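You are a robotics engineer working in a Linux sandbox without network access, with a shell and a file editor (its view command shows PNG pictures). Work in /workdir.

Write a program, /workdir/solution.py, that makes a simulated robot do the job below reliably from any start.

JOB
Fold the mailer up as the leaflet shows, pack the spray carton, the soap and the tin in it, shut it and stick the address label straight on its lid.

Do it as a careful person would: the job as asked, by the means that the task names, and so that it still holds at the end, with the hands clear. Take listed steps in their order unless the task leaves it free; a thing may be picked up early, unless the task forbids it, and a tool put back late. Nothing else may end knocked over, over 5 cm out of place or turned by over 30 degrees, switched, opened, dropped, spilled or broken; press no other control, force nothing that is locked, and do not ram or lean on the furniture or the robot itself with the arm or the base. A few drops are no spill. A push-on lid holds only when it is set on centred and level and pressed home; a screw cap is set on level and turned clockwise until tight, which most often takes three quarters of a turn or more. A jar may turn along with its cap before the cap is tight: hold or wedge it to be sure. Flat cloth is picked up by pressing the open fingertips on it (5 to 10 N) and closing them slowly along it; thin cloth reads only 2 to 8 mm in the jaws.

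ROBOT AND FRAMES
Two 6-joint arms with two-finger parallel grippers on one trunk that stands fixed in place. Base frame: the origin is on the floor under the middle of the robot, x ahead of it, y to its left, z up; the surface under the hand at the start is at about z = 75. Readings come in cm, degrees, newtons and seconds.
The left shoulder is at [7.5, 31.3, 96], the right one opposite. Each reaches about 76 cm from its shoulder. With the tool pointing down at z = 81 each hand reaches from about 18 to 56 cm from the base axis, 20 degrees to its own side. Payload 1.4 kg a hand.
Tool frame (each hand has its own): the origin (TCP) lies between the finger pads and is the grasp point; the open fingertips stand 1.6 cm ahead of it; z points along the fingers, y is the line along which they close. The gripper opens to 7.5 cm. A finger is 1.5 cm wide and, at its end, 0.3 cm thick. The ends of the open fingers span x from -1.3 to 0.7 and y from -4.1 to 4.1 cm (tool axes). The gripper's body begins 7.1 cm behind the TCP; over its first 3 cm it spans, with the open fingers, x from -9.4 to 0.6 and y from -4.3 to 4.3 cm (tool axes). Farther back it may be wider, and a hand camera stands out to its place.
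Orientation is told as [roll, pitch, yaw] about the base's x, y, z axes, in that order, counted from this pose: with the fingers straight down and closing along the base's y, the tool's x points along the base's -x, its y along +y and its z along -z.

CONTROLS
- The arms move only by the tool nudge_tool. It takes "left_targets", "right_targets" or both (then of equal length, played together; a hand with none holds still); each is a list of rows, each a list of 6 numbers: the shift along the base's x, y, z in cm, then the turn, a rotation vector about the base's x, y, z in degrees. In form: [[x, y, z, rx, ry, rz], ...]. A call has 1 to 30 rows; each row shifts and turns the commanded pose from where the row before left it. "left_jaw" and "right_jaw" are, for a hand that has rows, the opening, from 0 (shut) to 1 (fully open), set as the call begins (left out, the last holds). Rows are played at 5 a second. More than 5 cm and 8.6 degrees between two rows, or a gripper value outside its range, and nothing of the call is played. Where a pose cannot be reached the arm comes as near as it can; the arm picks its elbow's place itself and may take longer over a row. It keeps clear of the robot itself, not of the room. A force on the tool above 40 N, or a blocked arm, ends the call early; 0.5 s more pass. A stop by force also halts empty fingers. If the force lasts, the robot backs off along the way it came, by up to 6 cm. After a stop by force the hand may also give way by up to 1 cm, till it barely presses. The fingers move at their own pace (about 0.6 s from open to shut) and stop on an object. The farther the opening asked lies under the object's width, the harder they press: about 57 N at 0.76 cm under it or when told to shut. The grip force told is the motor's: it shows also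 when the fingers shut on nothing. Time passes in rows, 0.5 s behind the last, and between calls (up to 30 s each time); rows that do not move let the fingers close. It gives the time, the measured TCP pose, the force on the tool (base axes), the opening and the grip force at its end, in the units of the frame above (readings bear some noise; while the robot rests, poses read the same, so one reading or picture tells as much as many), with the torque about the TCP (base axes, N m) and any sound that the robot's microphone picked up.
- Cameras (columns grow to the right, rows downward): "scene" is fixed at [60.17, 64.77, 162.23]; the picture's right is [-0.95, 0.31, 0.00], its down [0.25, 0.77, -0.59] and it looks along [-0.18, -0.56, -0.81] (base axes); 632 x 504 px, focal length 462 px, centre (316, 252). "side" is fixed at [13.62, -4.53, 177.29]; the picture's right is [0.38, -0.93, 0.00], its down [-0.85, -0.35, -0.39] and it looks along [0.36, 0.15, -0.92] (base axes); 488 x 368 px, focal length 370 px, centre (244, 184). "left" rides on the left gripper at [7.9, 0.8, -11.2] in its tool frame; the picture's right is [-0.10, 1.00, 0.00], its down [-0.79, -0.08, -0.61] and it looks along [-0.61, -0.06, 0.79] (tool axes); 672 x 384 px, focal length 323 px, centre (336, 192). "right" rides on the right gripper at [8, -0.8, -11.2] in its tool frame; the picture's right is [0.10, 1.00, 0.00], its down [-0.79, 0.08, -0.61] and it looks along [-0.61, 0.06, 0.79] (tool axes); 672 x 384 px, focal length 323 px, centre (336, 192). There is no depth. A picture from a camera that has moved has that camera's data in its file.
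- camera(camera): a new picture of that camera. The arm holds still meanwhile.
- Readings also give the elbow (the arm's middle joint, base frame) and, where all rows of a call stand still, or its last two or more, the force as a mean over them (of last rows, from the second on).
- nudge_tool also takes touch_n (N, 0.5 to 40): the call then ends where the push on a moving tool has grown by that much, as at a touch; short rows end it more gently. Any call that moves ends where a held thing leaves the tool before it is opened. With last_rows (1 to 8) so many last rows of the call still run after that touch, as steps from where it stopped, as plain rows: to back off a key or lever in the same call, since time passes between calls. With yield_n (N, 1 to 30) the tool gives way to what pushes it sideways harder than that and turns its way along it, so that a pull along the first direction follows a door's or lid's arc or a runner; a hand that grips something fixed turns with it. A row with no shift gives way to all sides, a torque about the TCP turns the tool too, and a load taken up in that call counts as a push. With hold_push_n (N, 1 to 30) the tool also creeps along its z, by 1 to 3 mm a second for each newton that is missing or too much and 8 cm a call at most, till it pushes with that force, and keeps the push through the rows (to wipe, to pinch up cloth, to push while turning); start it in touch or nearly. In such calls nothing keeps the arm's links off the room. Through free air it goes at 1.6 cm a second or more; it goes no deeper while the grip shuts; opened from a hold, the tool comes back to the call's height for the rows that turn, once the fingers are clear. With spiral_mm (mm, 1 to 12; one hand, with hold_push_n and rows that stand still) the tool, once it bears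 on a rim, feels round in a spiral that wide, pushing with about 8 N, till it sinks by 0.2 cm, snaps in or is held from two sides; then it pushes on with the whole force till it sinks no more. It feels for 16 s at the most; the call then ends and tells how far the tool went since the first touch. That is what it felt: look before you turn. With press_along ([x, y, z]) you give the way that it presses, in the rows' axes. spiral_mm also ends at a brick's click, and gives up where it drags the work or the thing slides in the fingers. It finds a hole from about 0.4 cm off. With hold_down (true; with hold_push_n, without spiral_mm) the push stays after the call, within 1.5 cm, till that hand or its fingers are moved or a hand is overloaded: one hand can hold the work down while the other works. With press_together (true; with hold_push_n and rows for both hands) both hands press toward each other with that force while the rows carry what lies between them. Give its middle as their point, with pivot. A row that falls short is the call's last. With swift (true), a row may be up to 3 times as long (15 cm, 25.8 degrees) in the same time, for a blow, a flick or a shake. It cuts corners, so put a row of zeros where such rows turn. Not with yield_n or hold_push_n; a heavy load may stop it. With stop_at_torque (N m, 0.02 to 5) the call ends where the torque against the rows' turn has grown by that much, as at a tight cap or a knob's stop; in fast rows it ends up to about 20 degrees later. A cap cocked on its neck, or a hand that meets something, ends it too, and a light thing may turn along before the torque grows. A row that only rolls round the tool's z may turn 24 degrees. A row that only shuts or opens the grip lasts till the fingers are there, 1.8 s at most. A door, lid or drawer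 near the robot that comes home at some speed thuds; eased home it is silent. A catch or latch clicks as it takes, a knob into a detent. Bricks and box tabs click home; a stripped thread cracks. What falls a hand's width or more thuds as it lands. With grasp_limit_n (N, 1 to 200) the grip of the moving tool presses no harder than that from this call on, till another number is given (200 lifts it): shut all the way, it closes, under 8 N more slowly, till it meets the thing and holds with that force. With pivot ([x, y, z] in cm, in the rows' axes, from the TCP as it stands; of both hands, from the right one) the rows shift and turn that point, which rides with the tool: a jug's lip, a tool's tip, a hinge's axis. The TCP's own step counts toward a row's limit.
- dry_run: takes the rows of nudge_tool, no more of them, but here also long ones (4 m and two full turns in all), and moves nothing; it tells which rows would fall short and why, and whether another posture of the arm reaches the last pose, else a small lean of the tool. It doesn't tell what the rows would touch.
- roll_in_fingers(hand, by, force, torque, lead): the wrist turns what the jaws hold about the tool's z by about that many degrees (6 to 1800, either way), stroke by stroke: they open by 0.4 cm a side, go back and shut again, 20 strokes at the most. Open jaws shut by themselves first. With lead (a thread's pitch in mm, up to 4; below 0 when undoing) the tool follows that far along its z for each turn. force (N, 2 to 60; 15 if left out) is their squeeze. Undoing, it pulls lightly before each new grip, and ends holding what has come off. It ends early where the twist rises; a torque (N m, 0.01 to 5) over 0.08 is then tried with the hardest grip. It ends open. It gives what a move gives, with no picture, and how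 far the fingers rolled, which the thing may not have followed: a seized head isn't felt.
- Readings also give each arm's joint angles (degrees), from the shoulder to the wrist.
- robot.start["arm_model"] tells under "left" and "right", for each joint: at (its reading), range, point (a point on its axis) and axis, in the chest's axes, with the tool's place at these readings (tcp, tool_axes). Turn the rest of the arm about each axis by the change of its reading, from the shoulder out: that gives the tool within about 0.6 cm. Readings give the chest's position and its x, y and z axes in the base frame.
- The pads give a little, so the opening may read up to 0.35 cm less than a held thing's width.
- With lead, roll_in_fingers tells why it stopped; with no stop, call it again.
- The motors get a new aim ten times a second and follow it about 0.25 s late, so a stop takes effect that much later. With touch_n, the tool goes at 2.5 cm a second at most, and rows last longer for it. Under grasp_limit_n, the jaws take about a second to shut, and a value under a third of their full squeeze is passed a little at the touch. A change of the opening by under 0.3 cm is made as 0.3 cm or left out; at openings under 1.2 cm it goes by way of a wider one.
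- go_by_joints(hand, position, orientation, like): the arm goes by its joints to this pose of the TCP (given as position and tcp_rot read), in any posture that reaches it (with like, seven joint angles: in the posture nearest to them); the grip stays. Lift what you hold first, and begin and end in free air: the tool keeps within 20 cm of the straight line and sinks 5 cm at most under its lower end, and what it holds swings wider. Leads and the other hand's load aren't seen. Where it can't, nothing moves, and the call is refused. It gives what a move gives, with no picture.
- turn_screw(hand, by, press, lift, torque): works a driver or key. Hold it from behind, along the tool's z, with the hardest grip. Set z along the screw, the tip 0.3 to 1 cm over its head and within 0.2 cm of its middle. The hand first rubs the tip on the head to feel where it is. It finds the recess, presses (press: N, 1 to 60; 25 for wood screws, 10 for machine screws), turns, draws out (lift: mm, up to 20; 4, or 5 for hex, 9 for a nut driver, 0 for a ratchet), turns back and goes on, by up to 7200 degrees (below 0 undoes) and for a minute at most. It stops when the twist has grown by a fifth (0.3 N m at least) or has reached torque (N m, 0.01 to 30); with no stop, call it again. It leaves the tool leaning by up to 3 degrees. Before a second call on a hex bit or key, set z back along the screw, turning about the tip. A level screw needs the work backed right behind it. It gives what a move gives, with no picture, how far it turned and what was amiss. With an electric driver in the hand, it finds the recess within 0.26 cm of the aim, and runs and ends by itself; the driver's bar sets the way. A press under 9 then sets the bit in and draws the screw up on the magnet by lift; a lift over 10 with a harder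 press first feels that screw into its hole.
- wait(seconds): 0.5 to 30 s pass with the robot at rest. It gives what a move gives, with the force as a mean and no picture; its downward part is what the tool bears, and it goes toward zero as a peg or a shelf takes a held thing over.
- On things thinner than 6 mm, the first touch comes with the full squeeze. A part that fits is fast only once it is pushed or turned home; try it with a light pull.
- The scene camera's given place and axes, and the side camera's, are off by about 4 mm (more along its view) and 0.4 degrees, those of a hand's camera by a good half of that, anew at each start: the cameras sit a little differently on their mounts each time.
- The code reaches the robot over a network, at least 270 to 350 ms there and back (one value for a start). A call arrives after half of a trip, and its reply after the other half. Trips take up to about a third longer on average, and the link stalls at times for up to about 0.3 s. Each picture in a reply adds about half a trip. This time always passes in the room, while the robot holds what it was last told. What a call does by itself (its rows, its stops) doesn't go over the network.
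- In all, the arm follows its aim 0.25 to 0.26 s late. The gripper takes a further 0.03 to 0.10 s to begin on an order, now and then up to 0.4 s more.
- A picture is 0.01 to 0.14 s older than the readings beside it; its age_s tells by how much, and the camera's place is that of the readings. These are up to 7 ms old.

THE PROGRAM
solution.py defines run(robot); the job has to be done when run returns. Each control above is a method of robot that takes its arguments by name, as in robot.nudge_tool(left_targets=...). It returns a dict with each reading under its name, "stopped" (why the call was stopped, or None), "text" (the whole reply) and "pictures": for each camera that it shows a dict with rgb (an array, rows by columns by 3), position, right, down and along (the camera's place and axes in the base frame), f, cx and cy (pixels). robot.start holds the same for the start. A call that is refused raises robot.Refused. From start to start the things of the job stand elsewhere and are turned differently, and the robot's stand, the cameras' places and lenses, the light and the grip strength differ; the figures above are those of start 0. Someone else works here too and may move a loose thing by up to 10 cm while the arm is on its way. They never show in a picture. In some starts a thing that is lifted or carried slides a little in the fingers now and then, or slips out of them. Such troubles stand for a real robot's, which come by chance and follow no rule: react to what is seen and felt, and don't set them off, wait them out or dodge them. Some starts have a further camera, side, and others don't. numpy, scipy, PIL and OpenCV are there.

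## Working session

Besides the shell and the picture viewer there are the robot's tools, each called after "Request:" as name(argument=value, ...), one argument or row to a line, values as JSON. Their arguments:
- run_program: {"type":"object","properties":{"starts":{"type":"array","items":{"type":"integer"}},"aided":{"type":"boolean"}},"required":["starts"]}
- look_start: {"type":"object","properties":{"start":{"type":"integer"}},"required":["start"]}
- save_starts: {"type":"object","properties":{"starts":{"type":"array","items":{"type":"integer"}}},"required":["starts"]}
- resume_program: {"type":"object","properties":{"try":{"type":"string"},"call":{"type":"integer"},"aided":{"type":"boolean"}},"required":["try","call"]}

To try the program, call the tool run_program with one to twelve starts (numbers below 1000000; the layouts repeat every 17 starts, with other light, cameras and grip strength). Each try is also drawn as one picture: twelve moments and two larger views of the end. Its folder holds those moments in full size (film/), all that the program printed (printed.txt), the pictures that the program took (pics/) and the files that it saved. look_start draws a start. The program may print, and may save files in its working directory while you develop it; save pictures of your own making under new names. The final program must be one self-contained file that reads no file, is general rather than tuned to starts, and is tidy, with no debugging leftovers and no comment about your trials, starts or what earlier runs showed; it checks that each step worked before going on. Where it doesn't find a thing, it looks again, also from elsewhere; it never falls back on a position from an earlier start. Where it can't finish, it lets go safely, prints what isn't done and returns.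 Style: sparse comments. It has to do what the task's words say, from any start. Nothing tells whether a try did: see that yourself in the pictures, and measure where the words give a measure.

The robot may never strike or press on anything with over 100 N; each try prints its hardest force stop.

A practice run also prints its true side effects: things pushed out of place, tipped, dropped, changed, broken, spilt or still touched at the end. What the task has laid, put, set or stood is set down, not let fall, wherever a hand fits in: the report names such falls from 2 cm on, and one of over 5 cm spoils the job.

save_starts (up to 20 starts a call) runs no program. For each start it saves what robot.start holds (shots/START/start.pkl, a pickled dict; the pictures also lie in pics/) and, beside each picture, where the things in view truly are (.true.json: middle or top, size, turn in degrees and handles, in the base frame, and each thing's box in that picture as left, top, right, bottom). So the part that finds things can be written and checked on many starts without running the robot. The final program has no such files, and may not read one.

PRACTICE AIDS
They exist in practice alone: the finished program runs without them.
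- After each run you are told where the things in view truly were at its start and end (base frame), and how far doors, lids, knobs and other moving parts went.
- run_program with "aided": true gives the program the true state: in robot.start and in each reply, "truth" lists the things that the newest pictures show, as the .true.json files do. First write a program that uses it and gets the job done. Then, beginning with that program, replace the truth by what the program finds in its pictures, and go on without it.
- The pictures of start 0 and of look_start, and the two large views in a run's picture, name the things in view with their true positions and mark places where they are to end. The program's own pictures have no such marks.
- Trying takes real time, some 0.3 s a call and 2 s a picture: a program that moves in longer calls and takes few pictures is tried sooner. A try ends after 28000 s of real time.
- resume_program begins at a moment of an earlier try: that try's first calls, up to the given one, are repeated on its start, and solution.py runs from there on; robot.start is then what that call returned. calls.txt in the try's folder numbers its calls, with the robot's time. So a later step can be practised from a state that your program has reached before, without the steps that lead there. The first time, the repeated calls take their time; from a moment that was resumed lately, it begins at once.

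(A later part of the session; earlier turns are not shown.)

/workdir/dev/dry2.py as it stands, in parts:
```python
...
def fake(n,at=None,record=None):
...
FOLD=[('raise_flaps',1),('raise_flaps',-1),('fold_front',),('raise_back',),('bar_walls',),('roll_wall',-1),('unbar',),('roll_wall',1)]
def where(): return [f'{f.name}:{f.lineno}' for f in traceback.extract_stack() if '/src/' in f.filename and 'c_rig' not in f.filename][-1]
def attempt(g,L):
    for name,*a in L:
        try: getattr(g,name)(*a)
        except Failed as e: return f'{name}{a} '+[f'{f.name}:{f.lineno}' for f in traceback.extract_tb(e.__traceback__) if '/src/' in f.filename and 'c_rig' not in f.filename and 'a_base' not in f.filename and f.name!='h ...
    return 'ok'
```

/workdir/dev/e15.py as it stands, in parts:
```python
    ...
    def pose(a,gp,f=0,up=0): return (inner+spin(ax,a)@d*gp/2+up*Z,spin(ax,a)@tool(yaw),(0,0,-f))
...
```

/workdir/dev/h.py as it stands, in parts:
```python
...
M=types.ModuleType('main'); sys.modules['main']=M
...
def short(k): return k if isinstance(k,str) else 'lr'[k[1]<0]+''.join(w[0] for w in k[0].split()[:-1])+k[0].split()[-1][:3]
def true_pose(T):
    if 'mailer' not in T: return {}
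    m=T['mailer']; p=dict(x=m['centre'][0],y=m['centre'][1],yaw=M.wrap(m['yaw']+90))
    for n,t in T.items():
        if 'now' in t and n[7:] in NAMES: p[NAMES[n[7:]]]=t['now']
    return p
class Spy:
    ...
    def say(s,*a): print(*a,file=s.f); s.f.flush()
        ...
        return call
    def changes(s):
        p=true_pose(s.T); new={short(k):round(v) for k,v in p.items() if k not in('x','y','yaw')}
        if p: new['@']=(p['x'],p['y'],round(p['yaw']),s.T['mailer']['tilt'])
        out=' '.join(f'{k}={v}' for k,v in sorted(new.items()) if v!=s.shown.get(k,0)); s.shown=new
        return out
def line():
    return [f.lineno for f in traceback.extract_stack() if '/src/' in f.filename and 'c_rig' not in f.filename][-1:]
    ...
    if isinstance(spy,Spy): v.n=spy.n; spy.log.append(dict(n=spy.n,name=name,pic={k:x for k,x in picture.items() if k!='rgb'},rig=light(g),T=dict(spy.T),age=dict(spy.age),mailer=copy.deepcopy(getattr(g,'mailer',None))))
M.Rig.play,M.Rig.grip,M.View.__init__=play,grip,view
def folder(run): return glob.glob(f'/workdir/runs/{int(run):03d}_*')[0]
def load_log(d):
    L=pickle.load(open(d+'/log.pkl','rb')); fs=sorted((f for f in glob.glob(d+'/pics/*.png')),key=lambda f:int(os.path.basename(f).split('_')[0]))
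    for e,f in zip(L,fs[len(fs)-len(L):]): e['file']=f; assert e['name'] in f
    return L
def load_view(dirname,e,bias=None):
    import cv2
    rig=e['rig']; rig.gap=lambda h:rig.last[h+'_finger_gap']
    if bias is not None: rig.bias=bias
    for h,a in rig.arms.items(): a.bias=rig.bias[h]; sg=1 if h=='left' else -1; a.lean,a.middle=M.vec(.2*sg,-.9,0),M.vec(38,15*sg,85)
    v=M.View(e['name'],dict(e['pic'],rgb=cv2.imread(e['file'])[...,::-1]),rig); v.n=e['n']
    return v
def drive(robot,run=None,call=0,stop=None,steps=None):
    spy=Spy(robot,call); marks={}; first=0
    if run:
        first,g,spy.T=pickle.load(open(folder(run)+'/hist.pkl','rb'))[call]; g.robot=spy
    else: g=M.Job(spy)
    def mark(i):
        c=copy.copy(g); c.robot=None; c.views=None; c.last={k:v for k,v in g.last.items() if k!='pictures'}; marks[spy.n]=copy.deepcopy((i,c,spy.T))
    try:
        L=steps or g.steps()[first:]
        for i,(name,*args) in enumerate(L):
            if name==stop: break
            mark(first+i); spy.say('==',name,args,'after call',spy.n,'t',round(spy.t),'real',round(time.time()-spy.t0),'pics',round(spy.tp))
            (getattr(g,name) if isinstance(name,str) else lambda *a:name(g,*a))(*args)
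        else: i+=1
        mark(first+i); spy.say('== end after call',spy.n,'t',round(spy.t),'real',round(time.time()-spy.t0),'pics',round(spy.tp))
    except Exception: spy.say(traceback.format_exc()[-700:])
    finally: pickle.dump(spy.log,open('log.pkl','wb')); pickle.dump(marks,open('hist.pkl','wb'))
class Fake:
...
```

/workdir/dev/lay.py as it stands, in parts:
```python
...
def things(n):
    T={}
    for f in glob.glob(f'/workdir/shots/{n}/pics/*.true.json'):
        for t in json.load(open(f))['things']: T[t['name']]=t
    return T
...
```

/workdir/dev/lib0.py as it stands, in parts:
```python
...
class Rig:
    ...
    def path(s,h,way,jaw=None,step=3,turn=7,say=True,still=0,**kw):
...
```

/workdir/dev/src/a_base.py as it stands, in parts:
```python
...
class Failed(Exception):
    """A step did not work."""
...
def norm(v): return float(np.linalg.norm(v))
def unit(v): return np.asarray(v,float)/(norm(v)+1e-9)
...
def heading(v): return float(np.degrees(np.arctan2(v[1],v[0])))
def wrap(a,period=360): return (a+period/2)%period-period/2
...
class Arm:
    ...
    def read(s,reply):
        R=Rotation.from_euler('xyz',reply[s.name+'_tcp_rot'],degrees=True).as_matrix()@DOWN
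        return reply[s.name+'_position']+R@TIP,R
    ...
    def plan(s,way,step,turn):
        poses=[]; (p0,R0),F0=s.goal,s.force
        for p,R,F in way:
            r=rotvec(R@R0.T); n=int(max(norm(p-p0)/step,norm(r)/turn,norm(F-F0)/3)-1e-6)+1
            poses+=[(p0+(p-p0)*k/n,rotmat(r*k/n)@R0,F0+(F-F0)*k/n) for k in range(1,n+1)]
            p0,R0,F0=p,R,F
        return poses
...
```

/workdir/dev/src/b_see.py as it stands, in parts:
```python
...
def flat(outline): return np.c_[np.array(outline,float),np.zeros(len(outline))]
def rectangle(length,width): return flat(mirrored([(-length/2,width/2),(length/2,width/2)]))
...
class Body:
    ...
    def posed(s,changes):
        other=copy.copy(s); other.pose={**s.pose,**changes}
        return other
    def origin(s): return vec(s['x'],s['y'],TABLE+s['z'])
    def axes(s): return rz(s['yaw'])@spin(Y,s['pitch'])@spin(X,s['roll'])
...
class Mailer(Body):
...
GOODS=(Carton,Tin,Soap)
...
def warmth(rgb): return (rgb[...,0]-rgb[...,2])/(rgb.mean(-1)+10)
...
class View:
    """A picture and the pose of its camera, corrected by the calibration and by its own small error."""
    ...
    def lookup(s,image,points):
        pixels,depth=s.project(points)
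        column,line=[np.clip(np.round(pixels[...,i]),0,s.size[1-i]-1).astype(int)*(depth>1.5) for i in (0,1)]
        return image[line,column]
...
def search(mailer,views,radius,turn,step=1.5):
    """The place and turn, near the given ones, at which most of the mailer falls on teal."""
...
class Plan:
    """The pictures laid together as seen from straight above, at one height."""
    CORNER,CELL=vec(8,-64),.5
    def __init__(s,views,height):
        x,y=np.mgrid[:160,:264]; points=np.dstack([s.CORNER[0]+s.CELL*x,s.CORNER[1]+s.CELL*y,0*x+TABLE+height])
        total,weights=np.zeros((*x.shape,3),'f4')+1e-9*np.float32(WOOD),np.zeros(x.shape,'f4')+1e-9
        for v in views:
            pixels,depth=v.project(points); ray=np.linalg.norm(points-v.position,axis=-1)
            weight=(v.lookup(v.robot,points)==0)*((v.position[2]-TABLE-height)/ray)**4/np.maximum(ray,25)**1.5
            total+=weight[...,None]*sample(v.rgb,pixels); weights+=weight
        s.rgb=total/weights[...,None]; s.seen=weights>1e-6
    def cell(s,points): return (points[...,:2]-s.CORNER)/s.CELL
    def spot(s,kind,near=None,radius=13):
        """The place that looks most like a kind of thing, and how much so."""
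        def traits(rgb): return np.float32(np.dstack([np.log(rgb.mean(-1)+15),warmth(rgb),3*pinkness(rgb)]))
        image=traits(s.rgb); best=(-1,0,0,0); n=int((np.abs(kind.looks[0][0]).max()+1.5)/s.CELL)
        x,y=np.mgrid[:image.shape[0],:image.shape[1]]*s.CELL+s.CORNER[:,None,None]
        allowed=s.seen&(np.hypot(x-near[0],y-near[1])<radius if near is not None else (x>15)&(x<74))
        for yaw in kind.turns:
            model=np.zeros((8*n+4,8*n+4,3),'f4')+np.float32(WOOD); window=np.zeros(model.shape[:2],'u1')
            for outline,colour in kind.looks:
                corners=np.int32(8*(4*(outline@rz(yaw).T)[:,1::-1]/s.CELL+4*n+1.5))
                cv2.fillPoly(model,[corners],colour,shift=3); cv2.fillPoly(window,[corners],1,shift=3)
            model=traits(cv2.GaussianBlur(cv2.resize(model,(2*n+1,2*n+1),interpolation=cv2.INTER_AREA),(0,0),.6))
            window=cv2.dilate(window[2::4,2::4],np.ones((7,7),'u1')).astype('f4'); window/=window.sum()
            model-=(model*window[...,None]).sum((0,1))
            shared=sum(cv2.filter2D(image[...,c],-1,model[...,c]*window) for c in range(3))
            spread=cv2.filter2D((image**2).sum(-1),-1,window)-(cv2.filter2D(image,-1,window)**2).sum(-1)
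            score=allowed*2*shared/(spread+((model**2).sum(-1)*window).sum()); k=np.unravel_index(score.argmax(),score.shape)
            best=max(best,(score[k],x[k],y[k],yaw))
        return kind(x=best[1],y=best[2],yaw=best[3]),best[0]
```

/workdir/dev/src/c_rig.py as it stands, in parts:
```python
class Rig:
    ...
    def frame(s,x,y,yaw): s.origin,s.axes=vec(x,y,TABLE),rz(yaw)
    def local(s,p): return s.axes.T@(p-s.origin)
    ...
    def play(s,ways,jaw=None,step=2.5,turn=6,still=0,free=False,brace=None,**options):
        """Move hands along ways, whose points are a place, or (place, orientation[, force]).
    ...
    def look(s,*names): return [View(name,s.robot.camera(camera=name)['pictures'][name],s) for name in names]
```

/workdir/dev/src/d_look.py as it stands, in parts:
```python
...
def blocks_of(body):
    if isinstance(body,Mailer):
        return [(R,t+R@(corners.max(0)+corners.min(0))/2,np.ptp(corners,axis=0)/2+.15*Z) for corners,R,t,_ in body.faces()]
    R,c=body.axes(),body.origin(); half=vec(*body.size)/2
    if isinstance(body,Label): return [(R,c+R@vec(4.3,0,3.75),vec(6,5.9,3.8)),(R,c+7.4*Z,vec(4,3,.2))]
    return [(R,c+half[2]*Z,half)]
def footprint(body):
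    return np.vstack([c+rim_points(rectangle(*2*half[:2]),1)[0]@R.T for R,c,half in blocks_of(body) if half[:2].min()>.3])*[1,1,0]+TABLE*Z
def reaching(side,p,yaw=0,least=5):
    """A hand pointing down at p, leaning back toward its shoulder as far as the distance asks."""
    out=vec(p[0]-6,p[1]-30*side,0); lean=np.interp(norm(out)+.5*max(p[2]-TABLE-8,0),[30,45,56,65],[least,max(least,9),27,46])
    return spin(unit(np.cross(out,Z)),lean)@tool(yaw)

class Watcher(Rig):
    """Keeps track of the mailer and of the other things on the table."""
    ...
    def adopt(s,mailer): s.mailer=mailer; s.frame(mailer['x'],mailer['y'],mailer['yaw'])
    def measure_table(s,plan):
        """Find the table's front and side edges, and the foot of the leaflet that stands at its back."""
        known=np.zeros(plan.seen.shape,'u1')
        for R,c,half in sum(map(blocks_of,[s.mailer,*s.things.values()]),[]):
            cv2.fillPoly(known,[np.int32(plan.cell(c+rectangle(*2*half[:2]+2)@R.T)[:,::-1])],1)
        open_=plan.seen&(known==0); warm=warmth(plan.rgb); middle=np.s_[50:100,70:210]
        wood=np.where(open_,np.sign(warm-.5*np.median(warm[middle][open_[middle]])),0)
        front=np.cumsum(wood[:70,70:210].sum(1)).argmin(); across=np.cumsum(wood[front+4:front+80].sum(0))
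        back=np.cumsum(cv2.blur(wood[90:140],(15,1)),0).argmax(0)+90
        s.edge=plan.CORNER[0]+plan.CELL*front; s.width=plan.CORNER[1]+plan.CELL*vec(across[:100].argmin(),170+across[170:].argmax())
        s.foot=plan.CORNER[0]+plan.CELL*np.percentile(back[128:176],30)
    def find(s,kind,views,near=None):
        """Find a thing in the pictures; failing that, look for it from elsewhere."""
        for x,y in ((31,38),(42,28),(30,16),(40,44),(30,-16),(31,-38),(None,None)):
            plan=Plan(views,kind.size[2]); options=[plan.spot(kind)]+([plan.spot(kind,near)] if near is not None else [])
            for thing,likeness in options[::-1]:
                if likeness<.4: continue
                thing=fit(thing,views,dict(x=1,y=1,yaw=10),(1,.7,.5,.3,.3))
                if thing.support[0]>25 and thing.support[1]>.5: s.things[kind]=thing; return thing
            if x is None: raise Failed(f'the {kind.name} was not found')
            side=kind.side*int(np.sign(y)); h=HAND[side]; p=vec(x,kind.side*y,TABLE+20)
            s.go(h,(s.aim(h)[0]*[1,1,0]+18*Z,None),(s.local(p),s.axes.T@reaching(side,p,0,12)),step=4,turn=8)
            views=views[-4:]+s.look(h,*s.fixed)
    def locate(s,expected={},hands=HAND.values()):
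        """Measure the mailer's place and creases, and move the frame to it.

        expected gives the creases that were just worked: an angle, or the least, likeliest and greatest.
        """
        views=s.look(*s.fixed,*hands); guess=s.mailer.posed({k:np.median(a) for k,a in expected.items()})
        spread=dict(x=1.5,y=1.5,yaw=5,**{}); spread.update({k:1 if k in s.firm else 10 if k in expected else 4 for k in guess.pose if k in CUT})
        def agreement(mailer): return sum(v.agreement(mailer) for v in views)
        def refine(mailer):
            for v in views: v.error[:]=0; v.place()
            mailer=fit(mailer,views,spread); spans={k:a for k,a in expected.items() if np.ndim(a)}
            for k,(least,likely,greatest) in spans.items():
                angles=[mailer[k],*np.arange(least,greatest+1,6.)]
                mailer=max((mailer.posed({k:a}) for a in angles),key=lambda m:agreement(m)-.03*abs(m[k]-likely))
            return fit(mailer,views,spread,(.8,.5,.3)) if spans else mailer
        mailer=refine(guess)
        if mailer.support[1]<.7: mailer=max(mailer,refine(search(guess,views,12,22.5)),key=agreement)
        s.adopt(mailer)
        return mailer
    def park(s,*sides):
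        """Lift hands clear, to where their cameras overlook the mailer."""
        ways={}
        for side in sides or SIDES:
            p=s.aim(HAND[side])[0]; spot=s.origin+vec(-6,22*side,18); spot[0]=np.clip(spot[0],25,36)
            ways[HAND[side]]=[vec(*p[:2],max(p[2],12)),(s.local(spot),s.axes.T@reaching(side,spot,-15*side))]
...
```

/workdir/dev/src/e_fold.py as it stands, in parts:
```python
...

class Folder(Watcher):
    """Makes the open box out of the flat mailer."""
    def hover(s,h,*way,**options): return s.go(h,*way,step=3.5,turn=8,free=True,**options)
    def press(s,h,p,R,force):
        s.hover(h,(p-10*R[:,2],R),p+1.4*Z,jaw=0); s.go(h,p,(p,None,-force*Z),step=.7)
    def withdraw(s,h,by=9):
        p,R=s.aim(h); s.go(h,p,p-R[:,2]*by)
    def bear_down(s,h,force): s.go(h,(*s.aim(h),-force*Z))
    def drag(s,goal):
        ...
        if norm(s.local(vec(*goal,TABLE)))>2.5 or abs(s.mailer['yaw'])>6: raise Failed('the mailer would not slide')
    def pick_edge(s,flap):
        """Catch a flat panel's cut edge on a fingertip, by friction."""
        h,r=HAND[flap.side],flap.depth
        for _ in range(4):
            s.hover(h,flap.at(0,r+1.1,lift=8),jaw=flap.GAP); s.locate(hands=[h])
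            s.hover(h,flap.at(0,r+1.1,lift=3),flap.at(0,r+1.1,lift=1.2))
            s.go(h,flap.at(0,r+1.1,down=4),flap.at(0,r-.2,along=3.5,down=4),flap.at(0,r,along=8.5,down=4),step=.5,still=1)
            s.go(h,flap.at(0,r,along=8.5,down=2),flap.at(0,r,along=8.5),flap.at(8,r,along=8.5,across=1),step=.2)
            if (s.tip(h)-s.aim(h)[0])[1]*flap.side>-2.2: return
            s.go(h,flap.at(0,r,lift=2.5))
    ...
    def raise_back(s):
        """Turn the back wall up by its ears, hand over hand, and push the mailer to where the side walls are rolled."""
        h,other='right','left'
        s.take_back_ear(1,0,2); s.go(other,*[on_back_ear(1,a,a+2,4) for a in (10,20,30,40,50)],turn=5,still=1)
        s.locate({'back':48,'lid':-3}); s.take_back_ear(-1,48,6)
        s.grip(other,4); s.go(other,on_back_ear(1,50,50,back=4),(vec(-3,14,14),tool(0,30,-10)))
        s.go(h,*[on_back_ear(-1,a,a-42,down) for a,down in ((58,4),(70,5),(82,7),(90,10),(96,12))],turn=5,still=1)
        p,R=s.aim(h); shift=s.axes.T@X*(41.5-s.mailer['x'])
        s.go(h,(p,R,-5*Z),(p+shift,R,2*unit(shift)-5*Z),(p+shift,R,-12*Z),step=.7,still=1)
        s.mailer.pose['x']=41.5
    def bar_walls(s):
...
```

View /tmp/m.png

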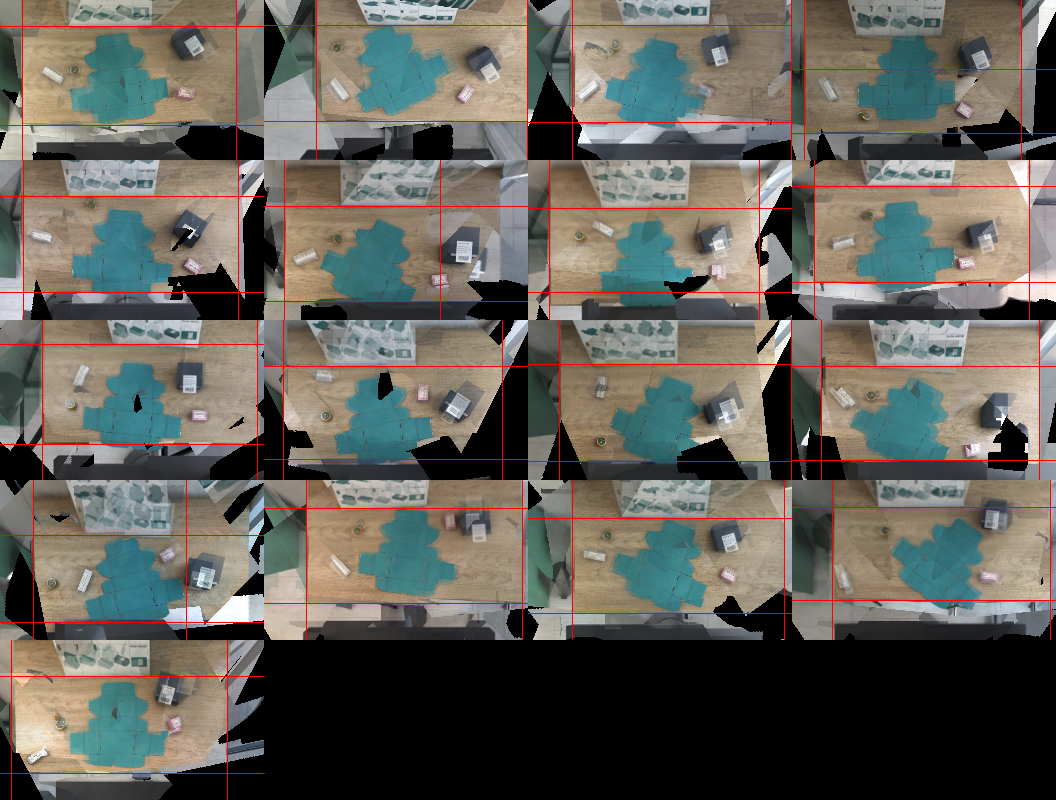

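```bash
cd /workdir; python3 - <<'E'
import re
p='dev/src/d_look.py'; t=open(p).read()
a=t.index('    def measure_table'); b=t.index('    def find(')
t=t[:a]+'''    def measure_table(s,plan):
        """Mark the table's top, and find its front edge and the foot of the leaflet that stands at its back."""
        known=Plan.raster(sum(map(blocks_of,[s.mailer,*s.things.values()]),[]),1.5)
        bare=plan.seen&(known==0); warm=warmth(plan.rgb); middle=np.s_[50:100,70:210]
        wood=np.where(bare,np.sign(warm-.5*np.median(warm[middle][bare[middle]])),0)
        front=np.cumsum(wood[:70,70:210].sum(1)).argmin()
        back=int(np.median(np.cumsum(cv2.blur(wood[100:145,120:170],(11,1)),0).argmax(0)))+100
        s.edge,s.foot=plan.CORNER[0]+plan.CELL*vec(front,back)
        s.table=cv2.medianBlur(np.uint8((wood>0)|(known>0)),13); s.table[:front]=s.table[back:]=0
'''+t[b:]
t=t.replace("spread=dict(x=1.5,y=1.5,yaw=5,**{})","spread=dict(x=1.5,y=1.5,yaw=5)")
a=t.index('def footprint'); b=t.index('def reaching')
t=t[:a]+t[b:]
open(p,'w').write(t)
p='dev/src/b_see.py'; t=open(p).read()
t=t.replace('''    CORNER,CELL=vec(8,-64),.5
    def __init__(s,views,height):
        x,y=np.mgrid[:160,:264]; points=np.dstack([s.CORNER[0]+s.CELL*x,s.CORNER[1]+s.CELL*y,0*x+TABLE+height])''','''    CORNER,CELL=vec(8,-64),.5
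    GRID=CORNER[:,None,None]+CELL*np.mgrid[:160,:264]
    def __init__(s,views,height):
        x,y=s.GRID; points=np.dstack([x,y,0*x+TABLE+height])''')
t=t.replace('''    def cell(s,points): return (points[...,:2]-s.CORNER)/s.CELL
''','''    @classmethod
    def cell(cls,points): return np.int32(np.clip(np.round((points[...,:2]-cls.CORNER)/cls.CELL),0,[159,263]))
    @classmethod
    def raster(cls,blocks,margin=0):
        mask=np.zeros(cls.GRID.shape[1:],'u1')
        for R,c,half in blocks: cv2.fillPoly(mask,[cls.cell(c+rectangle(*2*(half[:2]+margin))@R.T)[:,::-1].copy()],1)
        return mask
    @classmethod
    def leeway(cls,thing,mask):
        """How far a thing would stay from the marked cells, for each place that it could be slid to."""
        outline=cls.raster(blocks_of(thing.posed(dict(x=18,y=-54))))[:41,:41]
        inside,outside=[cv2.distanceTransform(m,cv2.DIST_L2,5) for m in (mask,1-mask)]
        return cv2.erode(outside-inside,outline)*cls.CELL
''')
t=t.replace("        x,y=np.mgrid[:image.shape[0],:image.shape[1]]*s.CELL+s.CORNER[:,None,None]\n","        x,y=s.GRID\n")
open(p,'w').write(t)
p='dev/src/e_fold.py'; t=open(p).read()
a=t.index('    def hover('); b=t.index('    def pick_edge')
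t=t[:a]+t[b:]
t=t.replace('class Folder(Watcher)','class Folder(Arranger)')
t=t.replace("shift=s.axes.T@X*(41.5-s.mailer['x'])","shift=s.local(vec(*s.rolling,TABLE))").replace("s.mailer.pose['x']=41.5","s.mailer.pose.update(x=s.rolling[0],y=s.rolling[1])")
open(p,'w').write(t)
E
cat > dev/src/d_move.py <<'E'
# What the work sweeps through, as (least u, greatest u, greatest |v|): at the height of the goods, and of the label feeder.
FLAT_LOW,FLAT_HIGH=((-13,30,15),(-6,6,24.5),(-2,4,27),(6,11,19)),((-14,10,29),(10,18,23),(18,30,15))
ROLL_LOW,ROLL_HIGH=((-18,7,19),(-6,6,24.5),(-3,1,28.5)),((-16,4,37),(4,8,25))
PACKING=(41.5,2)
def zone(at,spans): return [(np.eye(3),vec(at[0]+(a+b)/2,at[1],TABLE),vec((b-a)/2,v,9)) for a,b,v in spans]

class Arranger(Watcher):
    """Slides the mailer and the goods to where both hands can work on them."""
    def hover(s,h,*way,**options): return s.go(h,*way,step=3.5,turn=8,free=True,**options)
    def press(s,h,p,R,force):
        s.hover(h,(p-10*R[:,2],R),p+1.4*Z,jaw=0); s.go(h,p,(p,None,-force*Z),step=.7)
    def withdraw(s,h,by=9):
        p,R=s.aim(h); s.go(h,p,p-R[:,2]*by)
    def bear_down(s,h,force): s.go(h,(*s.aim(h),-force*Z))
    def choose_places(s):
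        """Choose where the flaps are creased and where the side walls are rolled, with the hands clear of the feeder."""
        feeder=Plan.raster(blocks_of(s.things[Label]),1.5)
        def beside(x,spans,ys): return x,min(ys,key=lambda y:(feeder&Plan.raster(zone((x,y),spans))).sum())
        s.creasing=beside(np.clip(s.foot-30.5,33,max(35.5,s.edge+9)),FLAT_HIGH,range(3,13))
        s.rolling=beside(41.5,ROLL_HIGH,range(s.creasing[1],19))
        s.swept=zone(s.creasing,FLAT_LOW)+zone(s.rolling,ROLL_LOW)+zone(PACKING,[(-8,8,14)])
        for t in np.linspace(0,1,6): s.swept+=blocks_of(s.dragged(t))
    def dragged(s,t):
        """The mailer part of the way to where it is creased; it keeps to the left, away from the feeder."""
        x,y=s.creasing[0]-s.mailer['x'],s.creasing[1]-s.mailer['y']
        return s.mailer.posed(dict(x=s.mailer['x']+x*t,y=s.mailer['y']+y*(min(2*t,1) if y>0 else t),yaw=s.mailer['yaw']*(1-t)))
    def berth(s,thing,slack=0):
        """The nearest place in a straight line at which a thing is out of the way and easy to pick up."""
        others=[b for kind in GOODS if kind is not type(thing) and kind in s.things for b in blocks_of(s.things[kind])]
        feeder=Plan.raster(blocks_of(s.things[Label]),2); x,y=Plan.GRID; here=thing.origin()
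        solid=Plan.raster(others)|feeder; reach=np.hypot(x-6,y-30*thing.side); edges=Plan.leeway(thing,1-s.table)
        margin=np.min([Plan.leeway(thing,solid)-3,Plan.leeway(thing,Plan.raster(s.swept))-1,edges-1,51-reach,x-29,y*thing.side-5],0)
        if margin[tuple(Plan.cell(here))]>-slack: return None
        passage=np.minimum(Plan.leeway(thing,solid|Plan.raster(blocks_of(s.mailer))),edges+1)
        cost=np.hypot(x-here[0],y-here[1])-12*np.minimum(margin,1.5); least=min(passage[tuple(Plan.cell(here))]-.4,.7)
        for k in cost.argsort(None)[:3000]:
            goal=vec(x.flat[k],y.flat[k],TABLE)
            if passage[tuple(Plan.cell(np.linspace(here,goal,40)).T)].min()>=least: return goal if norm(goal-here)>1.5 else None
    def approach(s,kind,pose,gap):
        """Hover over a thing and measure it anew, till it is found where it was expected."""
        h=HAND[kind.side]; s.frame(0,0,0)
        for _ in range(4):
            was=s.things[kind]; p,R=pose(was); start=s.aim(h)[0]
            s.hover(h,vec(*start[:2],max(start[2],13)),(p+vec(0,0,13-p[2])-3*R[:,2]*[1,1,0],R),jaw=gap)
            thing=s.find(kind,s.look(h),was.origin())
            if norm(thing.origin()-was.origin())>2: continue
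            p,R=pose(thing); s.hover(h,(p-5*R[:,2],R)); was,thing=thing,s.find(kind,s.look(h),thing.origin())
            if norm(thing.origin()-was.origin())<1.5: return thing
        raise Failed(f'the {kind.name} would not stay put')
    def slide(s,kind,slack=0):
        """Slide one of the goods to its berth under the fingertips."""
        h=HAND[kind.side]
        def on_top(at): return vec(*at[:2],kind.size[2]),reaching(kind.side,at,heading(at-vec(6,30*kind.side,0)),8)
        for _ in range(3):
            if s.berth(s.things[kind],slack) is None: break
            thing=s.approach(kind,lambda thing:on_top(thing.origin()),2); goal=s.berth(thing,slack); slack=max(slack,.5)
            if goal is None: break
            here=thing.origin(); p,R=on_top(here); push=2*unit(goal-here)-6*Z
            s.go(h,(p+1.2*Z,R),p,(p,R,-6*Z),step=.8)
            s.go(h,*[(*on_top(at),push) for at in np.linspace(here,goal,5)[1:]],step=1,turn=3,still=1)
            s.go(h,s.aim(h),s.aim(h)[0]+6*Z); s.find(kind,s.look(h),goal)
        s.go(h,s.aim(h)[0]*[1,1,0]+max(s.aim(h)[0][2],13)*Z); s.adopt(s.mailer)
    def clear_table(s):
        s.choose_places()
        for _ in range(2):
            for kind in GOODS:
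                if s.berth(s.things[kind],.5) is not None: s.slide(kind)
    def drag(s):
        """Slide the flat mailer under two fingertips."""
        def at(side,t,push=0):
            def spot(t): m=s.dragged(t); return m.origin()+m.axes()@vec(0,13.5*side,.3)
            return s.local(spot(t)),s.axes.T@reaching(side,spot(t),0,3),push*(.35*s.axes.T@unit(spot(t)-spot(t-.01))-Z)
        for _ in range(4):
            s.play({HAND[side]:[(at(side,0)[0]+z*Z,at(side,0)[1]) for z in (12,6)] for side in SIDES},jaw=0,step=3.5,turn=8,free=True)
            was=s.origin; s.locate()
            if norm(s.origin-was)>1.5: continue
            if norm(s.origin[:2]-s.creasing)<1.2 and abs(s.mailer['yaw'])<3: return s.park()
            s.play({HAND[side]:[at(side,0)[0]+1.3*Z,at(side,0),(*at(side,0)[:2],-8*Z)] for side in SIDES},step=.9)
            s.play({HAND[side]:[at(side,t,8) for t in np.linspace(0,1,9)[1:]] for side in SIDES},step=1,turn=3,still=1)
            s.play({HAND[side]:[at(side,1),at(side,1)[0]+4*Z] for side in SIDES}); s.adopt(s.dragged(1))
        raise Failed('the mailer would not slide')
E
cat > dev/src/h_job.py <<'E'
class Job(Closer):
    def steps(s):
        return [('survey',),('clear_table',),('drag',),('raise_flaps',1),('raise_flaps',-1),('fold_front',),('raise_back',),('bar_walls',),
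                ('roll_wall',-1),('unbar',),('roll_wall',1),('carry',PACKING)]
E
cat > /tmp/t9.py <<'E'
import sys; sys.path.insert(0,'/workdir/dev')
from dry2 import *
ims=[]
for n in range(17):
    f=Fake(n); g=Job(f); g.firm=set(); p=true_pose(f.T); g.things={}
    for k in GOODS+(Label,):
        t=f.T[k.name]; g.things[k]=k(x=t['centre'][0],y=t['centre'][1],yaw=t['yaw']+90*(k==Label))
    g.adopt(Mailer(x=p['x'],y=p['y'],yaw=p['yaw']))
    views=g.look(*g.fixed,*g.arms); P=Plan(views,0); g.measure_table(P); g.choose_places()
    im=np.uint8(np.clip(P.rgb*(.4+.6*g.table[...,None]),0,255)).copy(); t0=time.time()
    sw=Plan.raster(g.swept); im[(sw-cv2.erode(sw,None))>0]=(255,0,0); out=[]
    for _ in range(2):
      for k in GOODS:
        if g.berth(g.things[k],.5) is not None:
            goal=g.berth(g.things[k]); a=g.things[k].origin(); g.things[k]=g.things[k].posed(dict(x=goal[0],y=goal[1])); out.append((k.name[:4],goal[:2].tolist()))
            cv2.line(im,tuple(map(int,Plan.cell(a)[::-1])),tuple(map(int,Plan.cell(goal)[::-1])),(255,255,0))
    for k in GOODS+(Label,): sw=Plan.raster(blocks_of(g.things[k])); im[(sw-cv2.erode(sw,None))>0]=(0,0,255)
    print(n,g.edge,g.foot,np.array(g.creasing),g.rolling[1],out,round(time.time()-t0,2))
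    ims.append(im[::-1,::-1])
ims.append(ims[0]*0); ims+=[ims[-1]]*2
cv2.imwrite('/tmp/m.png',np.vstack([np.hstack(ims[i:i+4]) for i in range(0,20,4)])[...,::-1])
E
python3 /tmp/t9.py
```

```text
0 25.0 74.5 [35.5  3. ] 3 [('soap', [37.5, -31.5])] 0.04
1 27.0 75.0 [36.  3.] 3 [('spra', [49.5, 35.0]), ('tin', [55.5, 28.5])] 0.05
2 26.5 75.0 [35.5  3. ] 3 [('tin', [55.0, 26.5]), ('soap', [42.0, -32.0])] 0.05
3 21.0 58.0 [33.  7.] 8 [('tin', [30.5, 39.5]), ('soap', [32.0, -26.5])] 0.05
4 21.5 69.5 [35.5 12. ] 18 [('spra', [53.0, 45.5]), ('tin', [55.0, 32.5]), ('soap', [38.0, -35.5])] 0.06
5 17.0 64.5 [34. 10.] 18 [('spra', [32.0, 49.5]), ('tin', [53.5, 30.5])] 0.06
6 22.0 64.0 [33.5 11. ] 18 [('spra', [56.0, 33.5]), ('tin', [52.5, 45.5]), ('soap', [30.5, -33.5])] 0.07
7 26.5 74.5 [35.5 10. ] 18 [('spra', [51.5, 43.5]), ('tin', [57.0, 35.0]), ('soap', [31.5, -23.0]), ('spra', [51.5, 46.0])] 0.08
8 25.5 75.5 [35.5  4. ] 4 [('spra', [55.5, 28.0]), ('tin', [45.5, 36.5])] 0.05
9 18.0 64.5 [34. 12.] 18 [('spra', [55.0, 37.0]), ('tin', [47.5, 47.5]), ('soap', [54.0, -16.0])] 0.06
10 17.0 65.5 [35. 12.] 18 [('spra', [56.0, 32.0]), ('tin', [30.0, 42.0]), ('soap', [30.5, -44.5])] 0.06
11 17.5 64.5 [34.  6.] 14 [('spra', [49.5, 46.0]), ('tin', [54.0, 27.5]), ('soap', [53.5, -16.0])] 0.06
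12 16.5 60.0 [33.  7.] 15 [('spra', [50.5, 43.0]), ('tin', [32.0, 43.0]), ('soap', [52.5, -17.0])] 0.06
13 26.0 73.5 [35.5  3. ] 3 [('spra', [49.5, 35.5]), ('tin', [55.0, 23.5]), ('soap', [53.0, -23.5])] 0.07
14 21.0 69.0 [35.5  3. ] 3 [('tin', [55.5, 24.0])] 0.04
15 27.5 74.0 [36.5  3. ] 3 [('tin', [55.0, 27.5])] 0.04
16 21.0 70.0 [35.5 12. ] 12 [('tin', [48.0, 41.5]), ('soap', [43.5, -22.5])] 0.05
```

View /tmp/m.png

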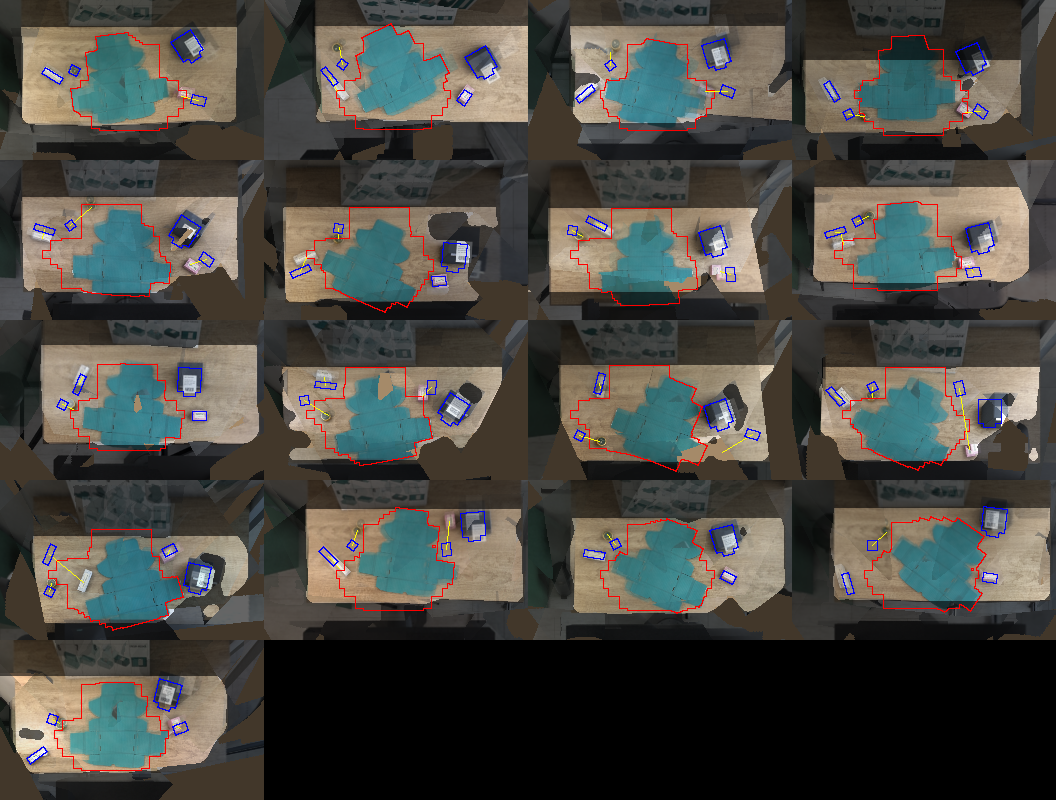

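```bash
cd /workdir; python3 - <<'E'
p='dev/src/d_look.py'; t=open(p).read()
t=t.replace("cv2.blur(wood[100:145,120:170],(11,1))","cv2.blur((wood+known)[100:145,120:170],(11,1))")
open(p,'w').write(t)
p='dev/src/d_move.py'; t=open(p).read()
t=t.replace("heading(at-vec(6,30*kind.side,0)),8)","heading(at-vec(6,30*kind.side,0)),4)")
open(p,'w').write(t)
p='dev/h.py'; t=open(p).read()
t=t.replace("M.Rig.play,M.Rig.grip,M.View.__init__=play,grip,view",'''M.Rig.play,M.Rig.grip,M.View.__init__=play,grip,view
_locate,_find=M.Watcher.locate,M.Watcher.find
def locate(g,*a,**k):
    m=_locate(g,*a,**k); spy=g.robot
    if isinstance(spy,Spy):
        p=true_pose(spy.T); off=' '.join(f'{short(k)}:{m[k]:.0f}/{v:.0f}' for k,v in p.items() if k not in('x','y','yaw') and abs(m[k]-v)>5)
        spy.say(f'  @{spy.n} L{line()[0]} at',np.round([m['x'],m['y'],m['yaw']],1),'err',np.round([m[k]-p.get(k,m[k]) for k in('x','y','yaw')],1),m.support[0],round(m.support[1],2),off)
    return m
def find(g,kind,*a,**k):
    m=_find(g,kind,*a,**k); spy=g.robot
    if isinstance(spy,Spy):
        t=spy.T.get(kind.name); spy.say(f'  @{spy.n} {kind.name[:5]}',np.round([m['x'],m['y'],m['yaw']],1),'err',t and np.round([m['x']-t['centre'][0],m['y']-t['centre'][1],M.wrap(m['yaw']-t['yaw']-90*(kind is M.Label),180)*(kind is not M.Tin)],1),m.support[0],round(m.support[1],2))
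    return m
M.Watcher.locate,M.Watcher.find=locate,find''')
t=t.replace("def folder(run): return glob.glob(f'/workdir/runs/{int(run):03d}_*')[0]","def folder(run,start=''): return glob.glob(f'/workdir/runs/{int(run):03d}_start{start}'+'*'*(start==''))[0]")
t=t.replace('''def drive(robot,run=None,call=0,stop=None,steps=None):
    spy=Spy(robot,call); marks={}; first=0
    if run:
        first,g,spy.T=pickle.load(open(folder(run)+'/hist.pkl','rb'))[call]; g.robot=spy
    else: g=M.Job(spy)''','''def lookup(start):
    for f in sorted(glob.glob('/workdir/runs/*/hist.pkl'),reverse=True):
        if int(f.split('/')[-2][:3])<84: break
        try: H=pickle.load(open(f,'rb'))
        except Exception: continue
        for call,(i,g,T) in H.items():
            if abs(g.last['t']-start['t'])<.5 and all(np.abs(np.subtract(g.last[k],start[k])).max()<.15 for k in('left_position','right_position')): return call,i,g,T
    raise SystemExit('no mark')
def drive(robot,stop=None,steps=None):
    spy=Spy(robot); marks={}; first=0
    if robot.start['t']>1:
        spy.n,first,g,spy.T=lookup(robot.start); g.robot=spy
    else: g=M.Job(spy)''')
t=t.replace("spy.say('==',name,args,'after call',spy.n,'t',round(spy.t),'real',round(time.time()-spy.t0),'pics',round(spy.tp))","spy.say('==',getattr(name,'__name__',name),*[getattr(a,'name',a) for a in args],'call',spy.n,'t',round(spy.t),'|',spy.state())")
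t=t.replace("spy.say('== end after call',spy.n,'t',round(spy.t),'real',round(time.time()-spy.t0),'pics',round(spy.tp))","spy.say('== end call',spy.n,'t',round(spy.t),'real',round(time.time()-spy.t0),'|',spy.state())")
t=t.replace("except Exception: spy.say(traceback.format_exc()[-700:])","except Exception as e: spy.say('== EXC call',spy.n,repr(e),[f'{f.name}:{f.lineno}' for f in traceback.extract_tb(e.__traceback__)[1:] if f.name not in('play','go','hover','perform','row','solve')],'|',spy.state())")
t=t.replace("    def changes(s):",'''    def state(s):
        p=true_pose(s.T); new={short(k):round(v) for k,v in p.items() if k not in('x','y','yaw')}; old=getattr(s,'stated',{}); s.stated=new
        return ' '.join(f'{k}={v}' for k,v in sorted(new.items()) if abs(v-old.get(k,0))>1)+(f" @{p['x']},{p['y']},{round(p['yaw'])}" if p else '')
    def changes(s):''')
open(p,'w').write(t)
E
cat > dev/o.py <<'E'
"""o.py RUN [START] [from:to call] [v|l] : summary of a run's logs"""
import sys,glob,re
a=sys.argv[1:]; run=a.pop(0); mode=a.pop() if a and a[-1] in('v','l','s') else ''; lo,hi=0,9999
if a and ':' in a[-1]: x,y=a.pop().split(':'); lo,hi=int(x or 0),int(y or 9999)
for d in sorted(glob.glob(f'/workdir/runs/{int(run):03d}_start'+(a[0] if a else '*'))):
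    print('###',d.split('/')[-1]); n=0
    for l in open(d+'/o.txt'):
        m=re.search(r'(?:^#|@|call |!! )(\d+)',l); n=int(m[1]) if m else n
        if not lo<=n<=hi: continue
        if l[0]=='#' and (mode!='v' or l.rstrip().endswith('|') and 0): continue
        if l.startswith('  @') and mode not in('v','l'): continue
        if mode=='s' and not re.match('== (EXC|end)',l): continue
        print(re.sub(r' +',' ',l.rstrip()).replace('[ ','[').replace(' ]',']').replace('. ',' ').replace('.]',']').replace('-0 ','0 ').replace('0.','.').replace(' .',' .') if 0 else re.sub(r'\.(?=[ \]])','',re.sub(r' +',' ',l.rstrip())).replace('[ ','[').replace(' ]',']'))
E
cat > solution.py <<'E'
import sys; sys.path.insert(0,'/workdir/dev')
import h
def run(robot): h.drive(robot)
E
cat > /tmp/t8.py <<'E'
import sys; sys.path.insert(0,'/workdir/dev')
from dry2 import *
for n,c,r in((3,(35.5,3),3),(4,(35.5,12),18),(5,(33,10),18),(16,(36.5,12),12)):
    g=fake(n,c); g.creasing=c; g.rolling=(41.5,r); print(n,attempt(g,FOLD+[('carry',PACKING)]))
for n in range(17):
    g=fake(n); g.table=np.ones((160,264),'u1'); g.table[:18]=0; g.foot=g.mailer['x']+35; g.find=lambda kind,v,near:g.things.__setitem__(kind,g.things[kind].posed(dict(x=near[0],y=near[1]))) or g.things[kind]
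    print(n,attempt(g,[('clear_table',),('drag',)]),end='; ')
E
python3 /tmp/t8.py
```

```text
3 ok
4 ok
5 ok
16 ok
0 ok; 1 ok; 2 ok; 3 ok; 4 ok; 5 ok; 6 ok; 7 ok; 8 ok; 9 ok; 10 ok; 11 ok; 12 ok; 13 ok; 14 ok; 15 ok; 16 ok; 
```

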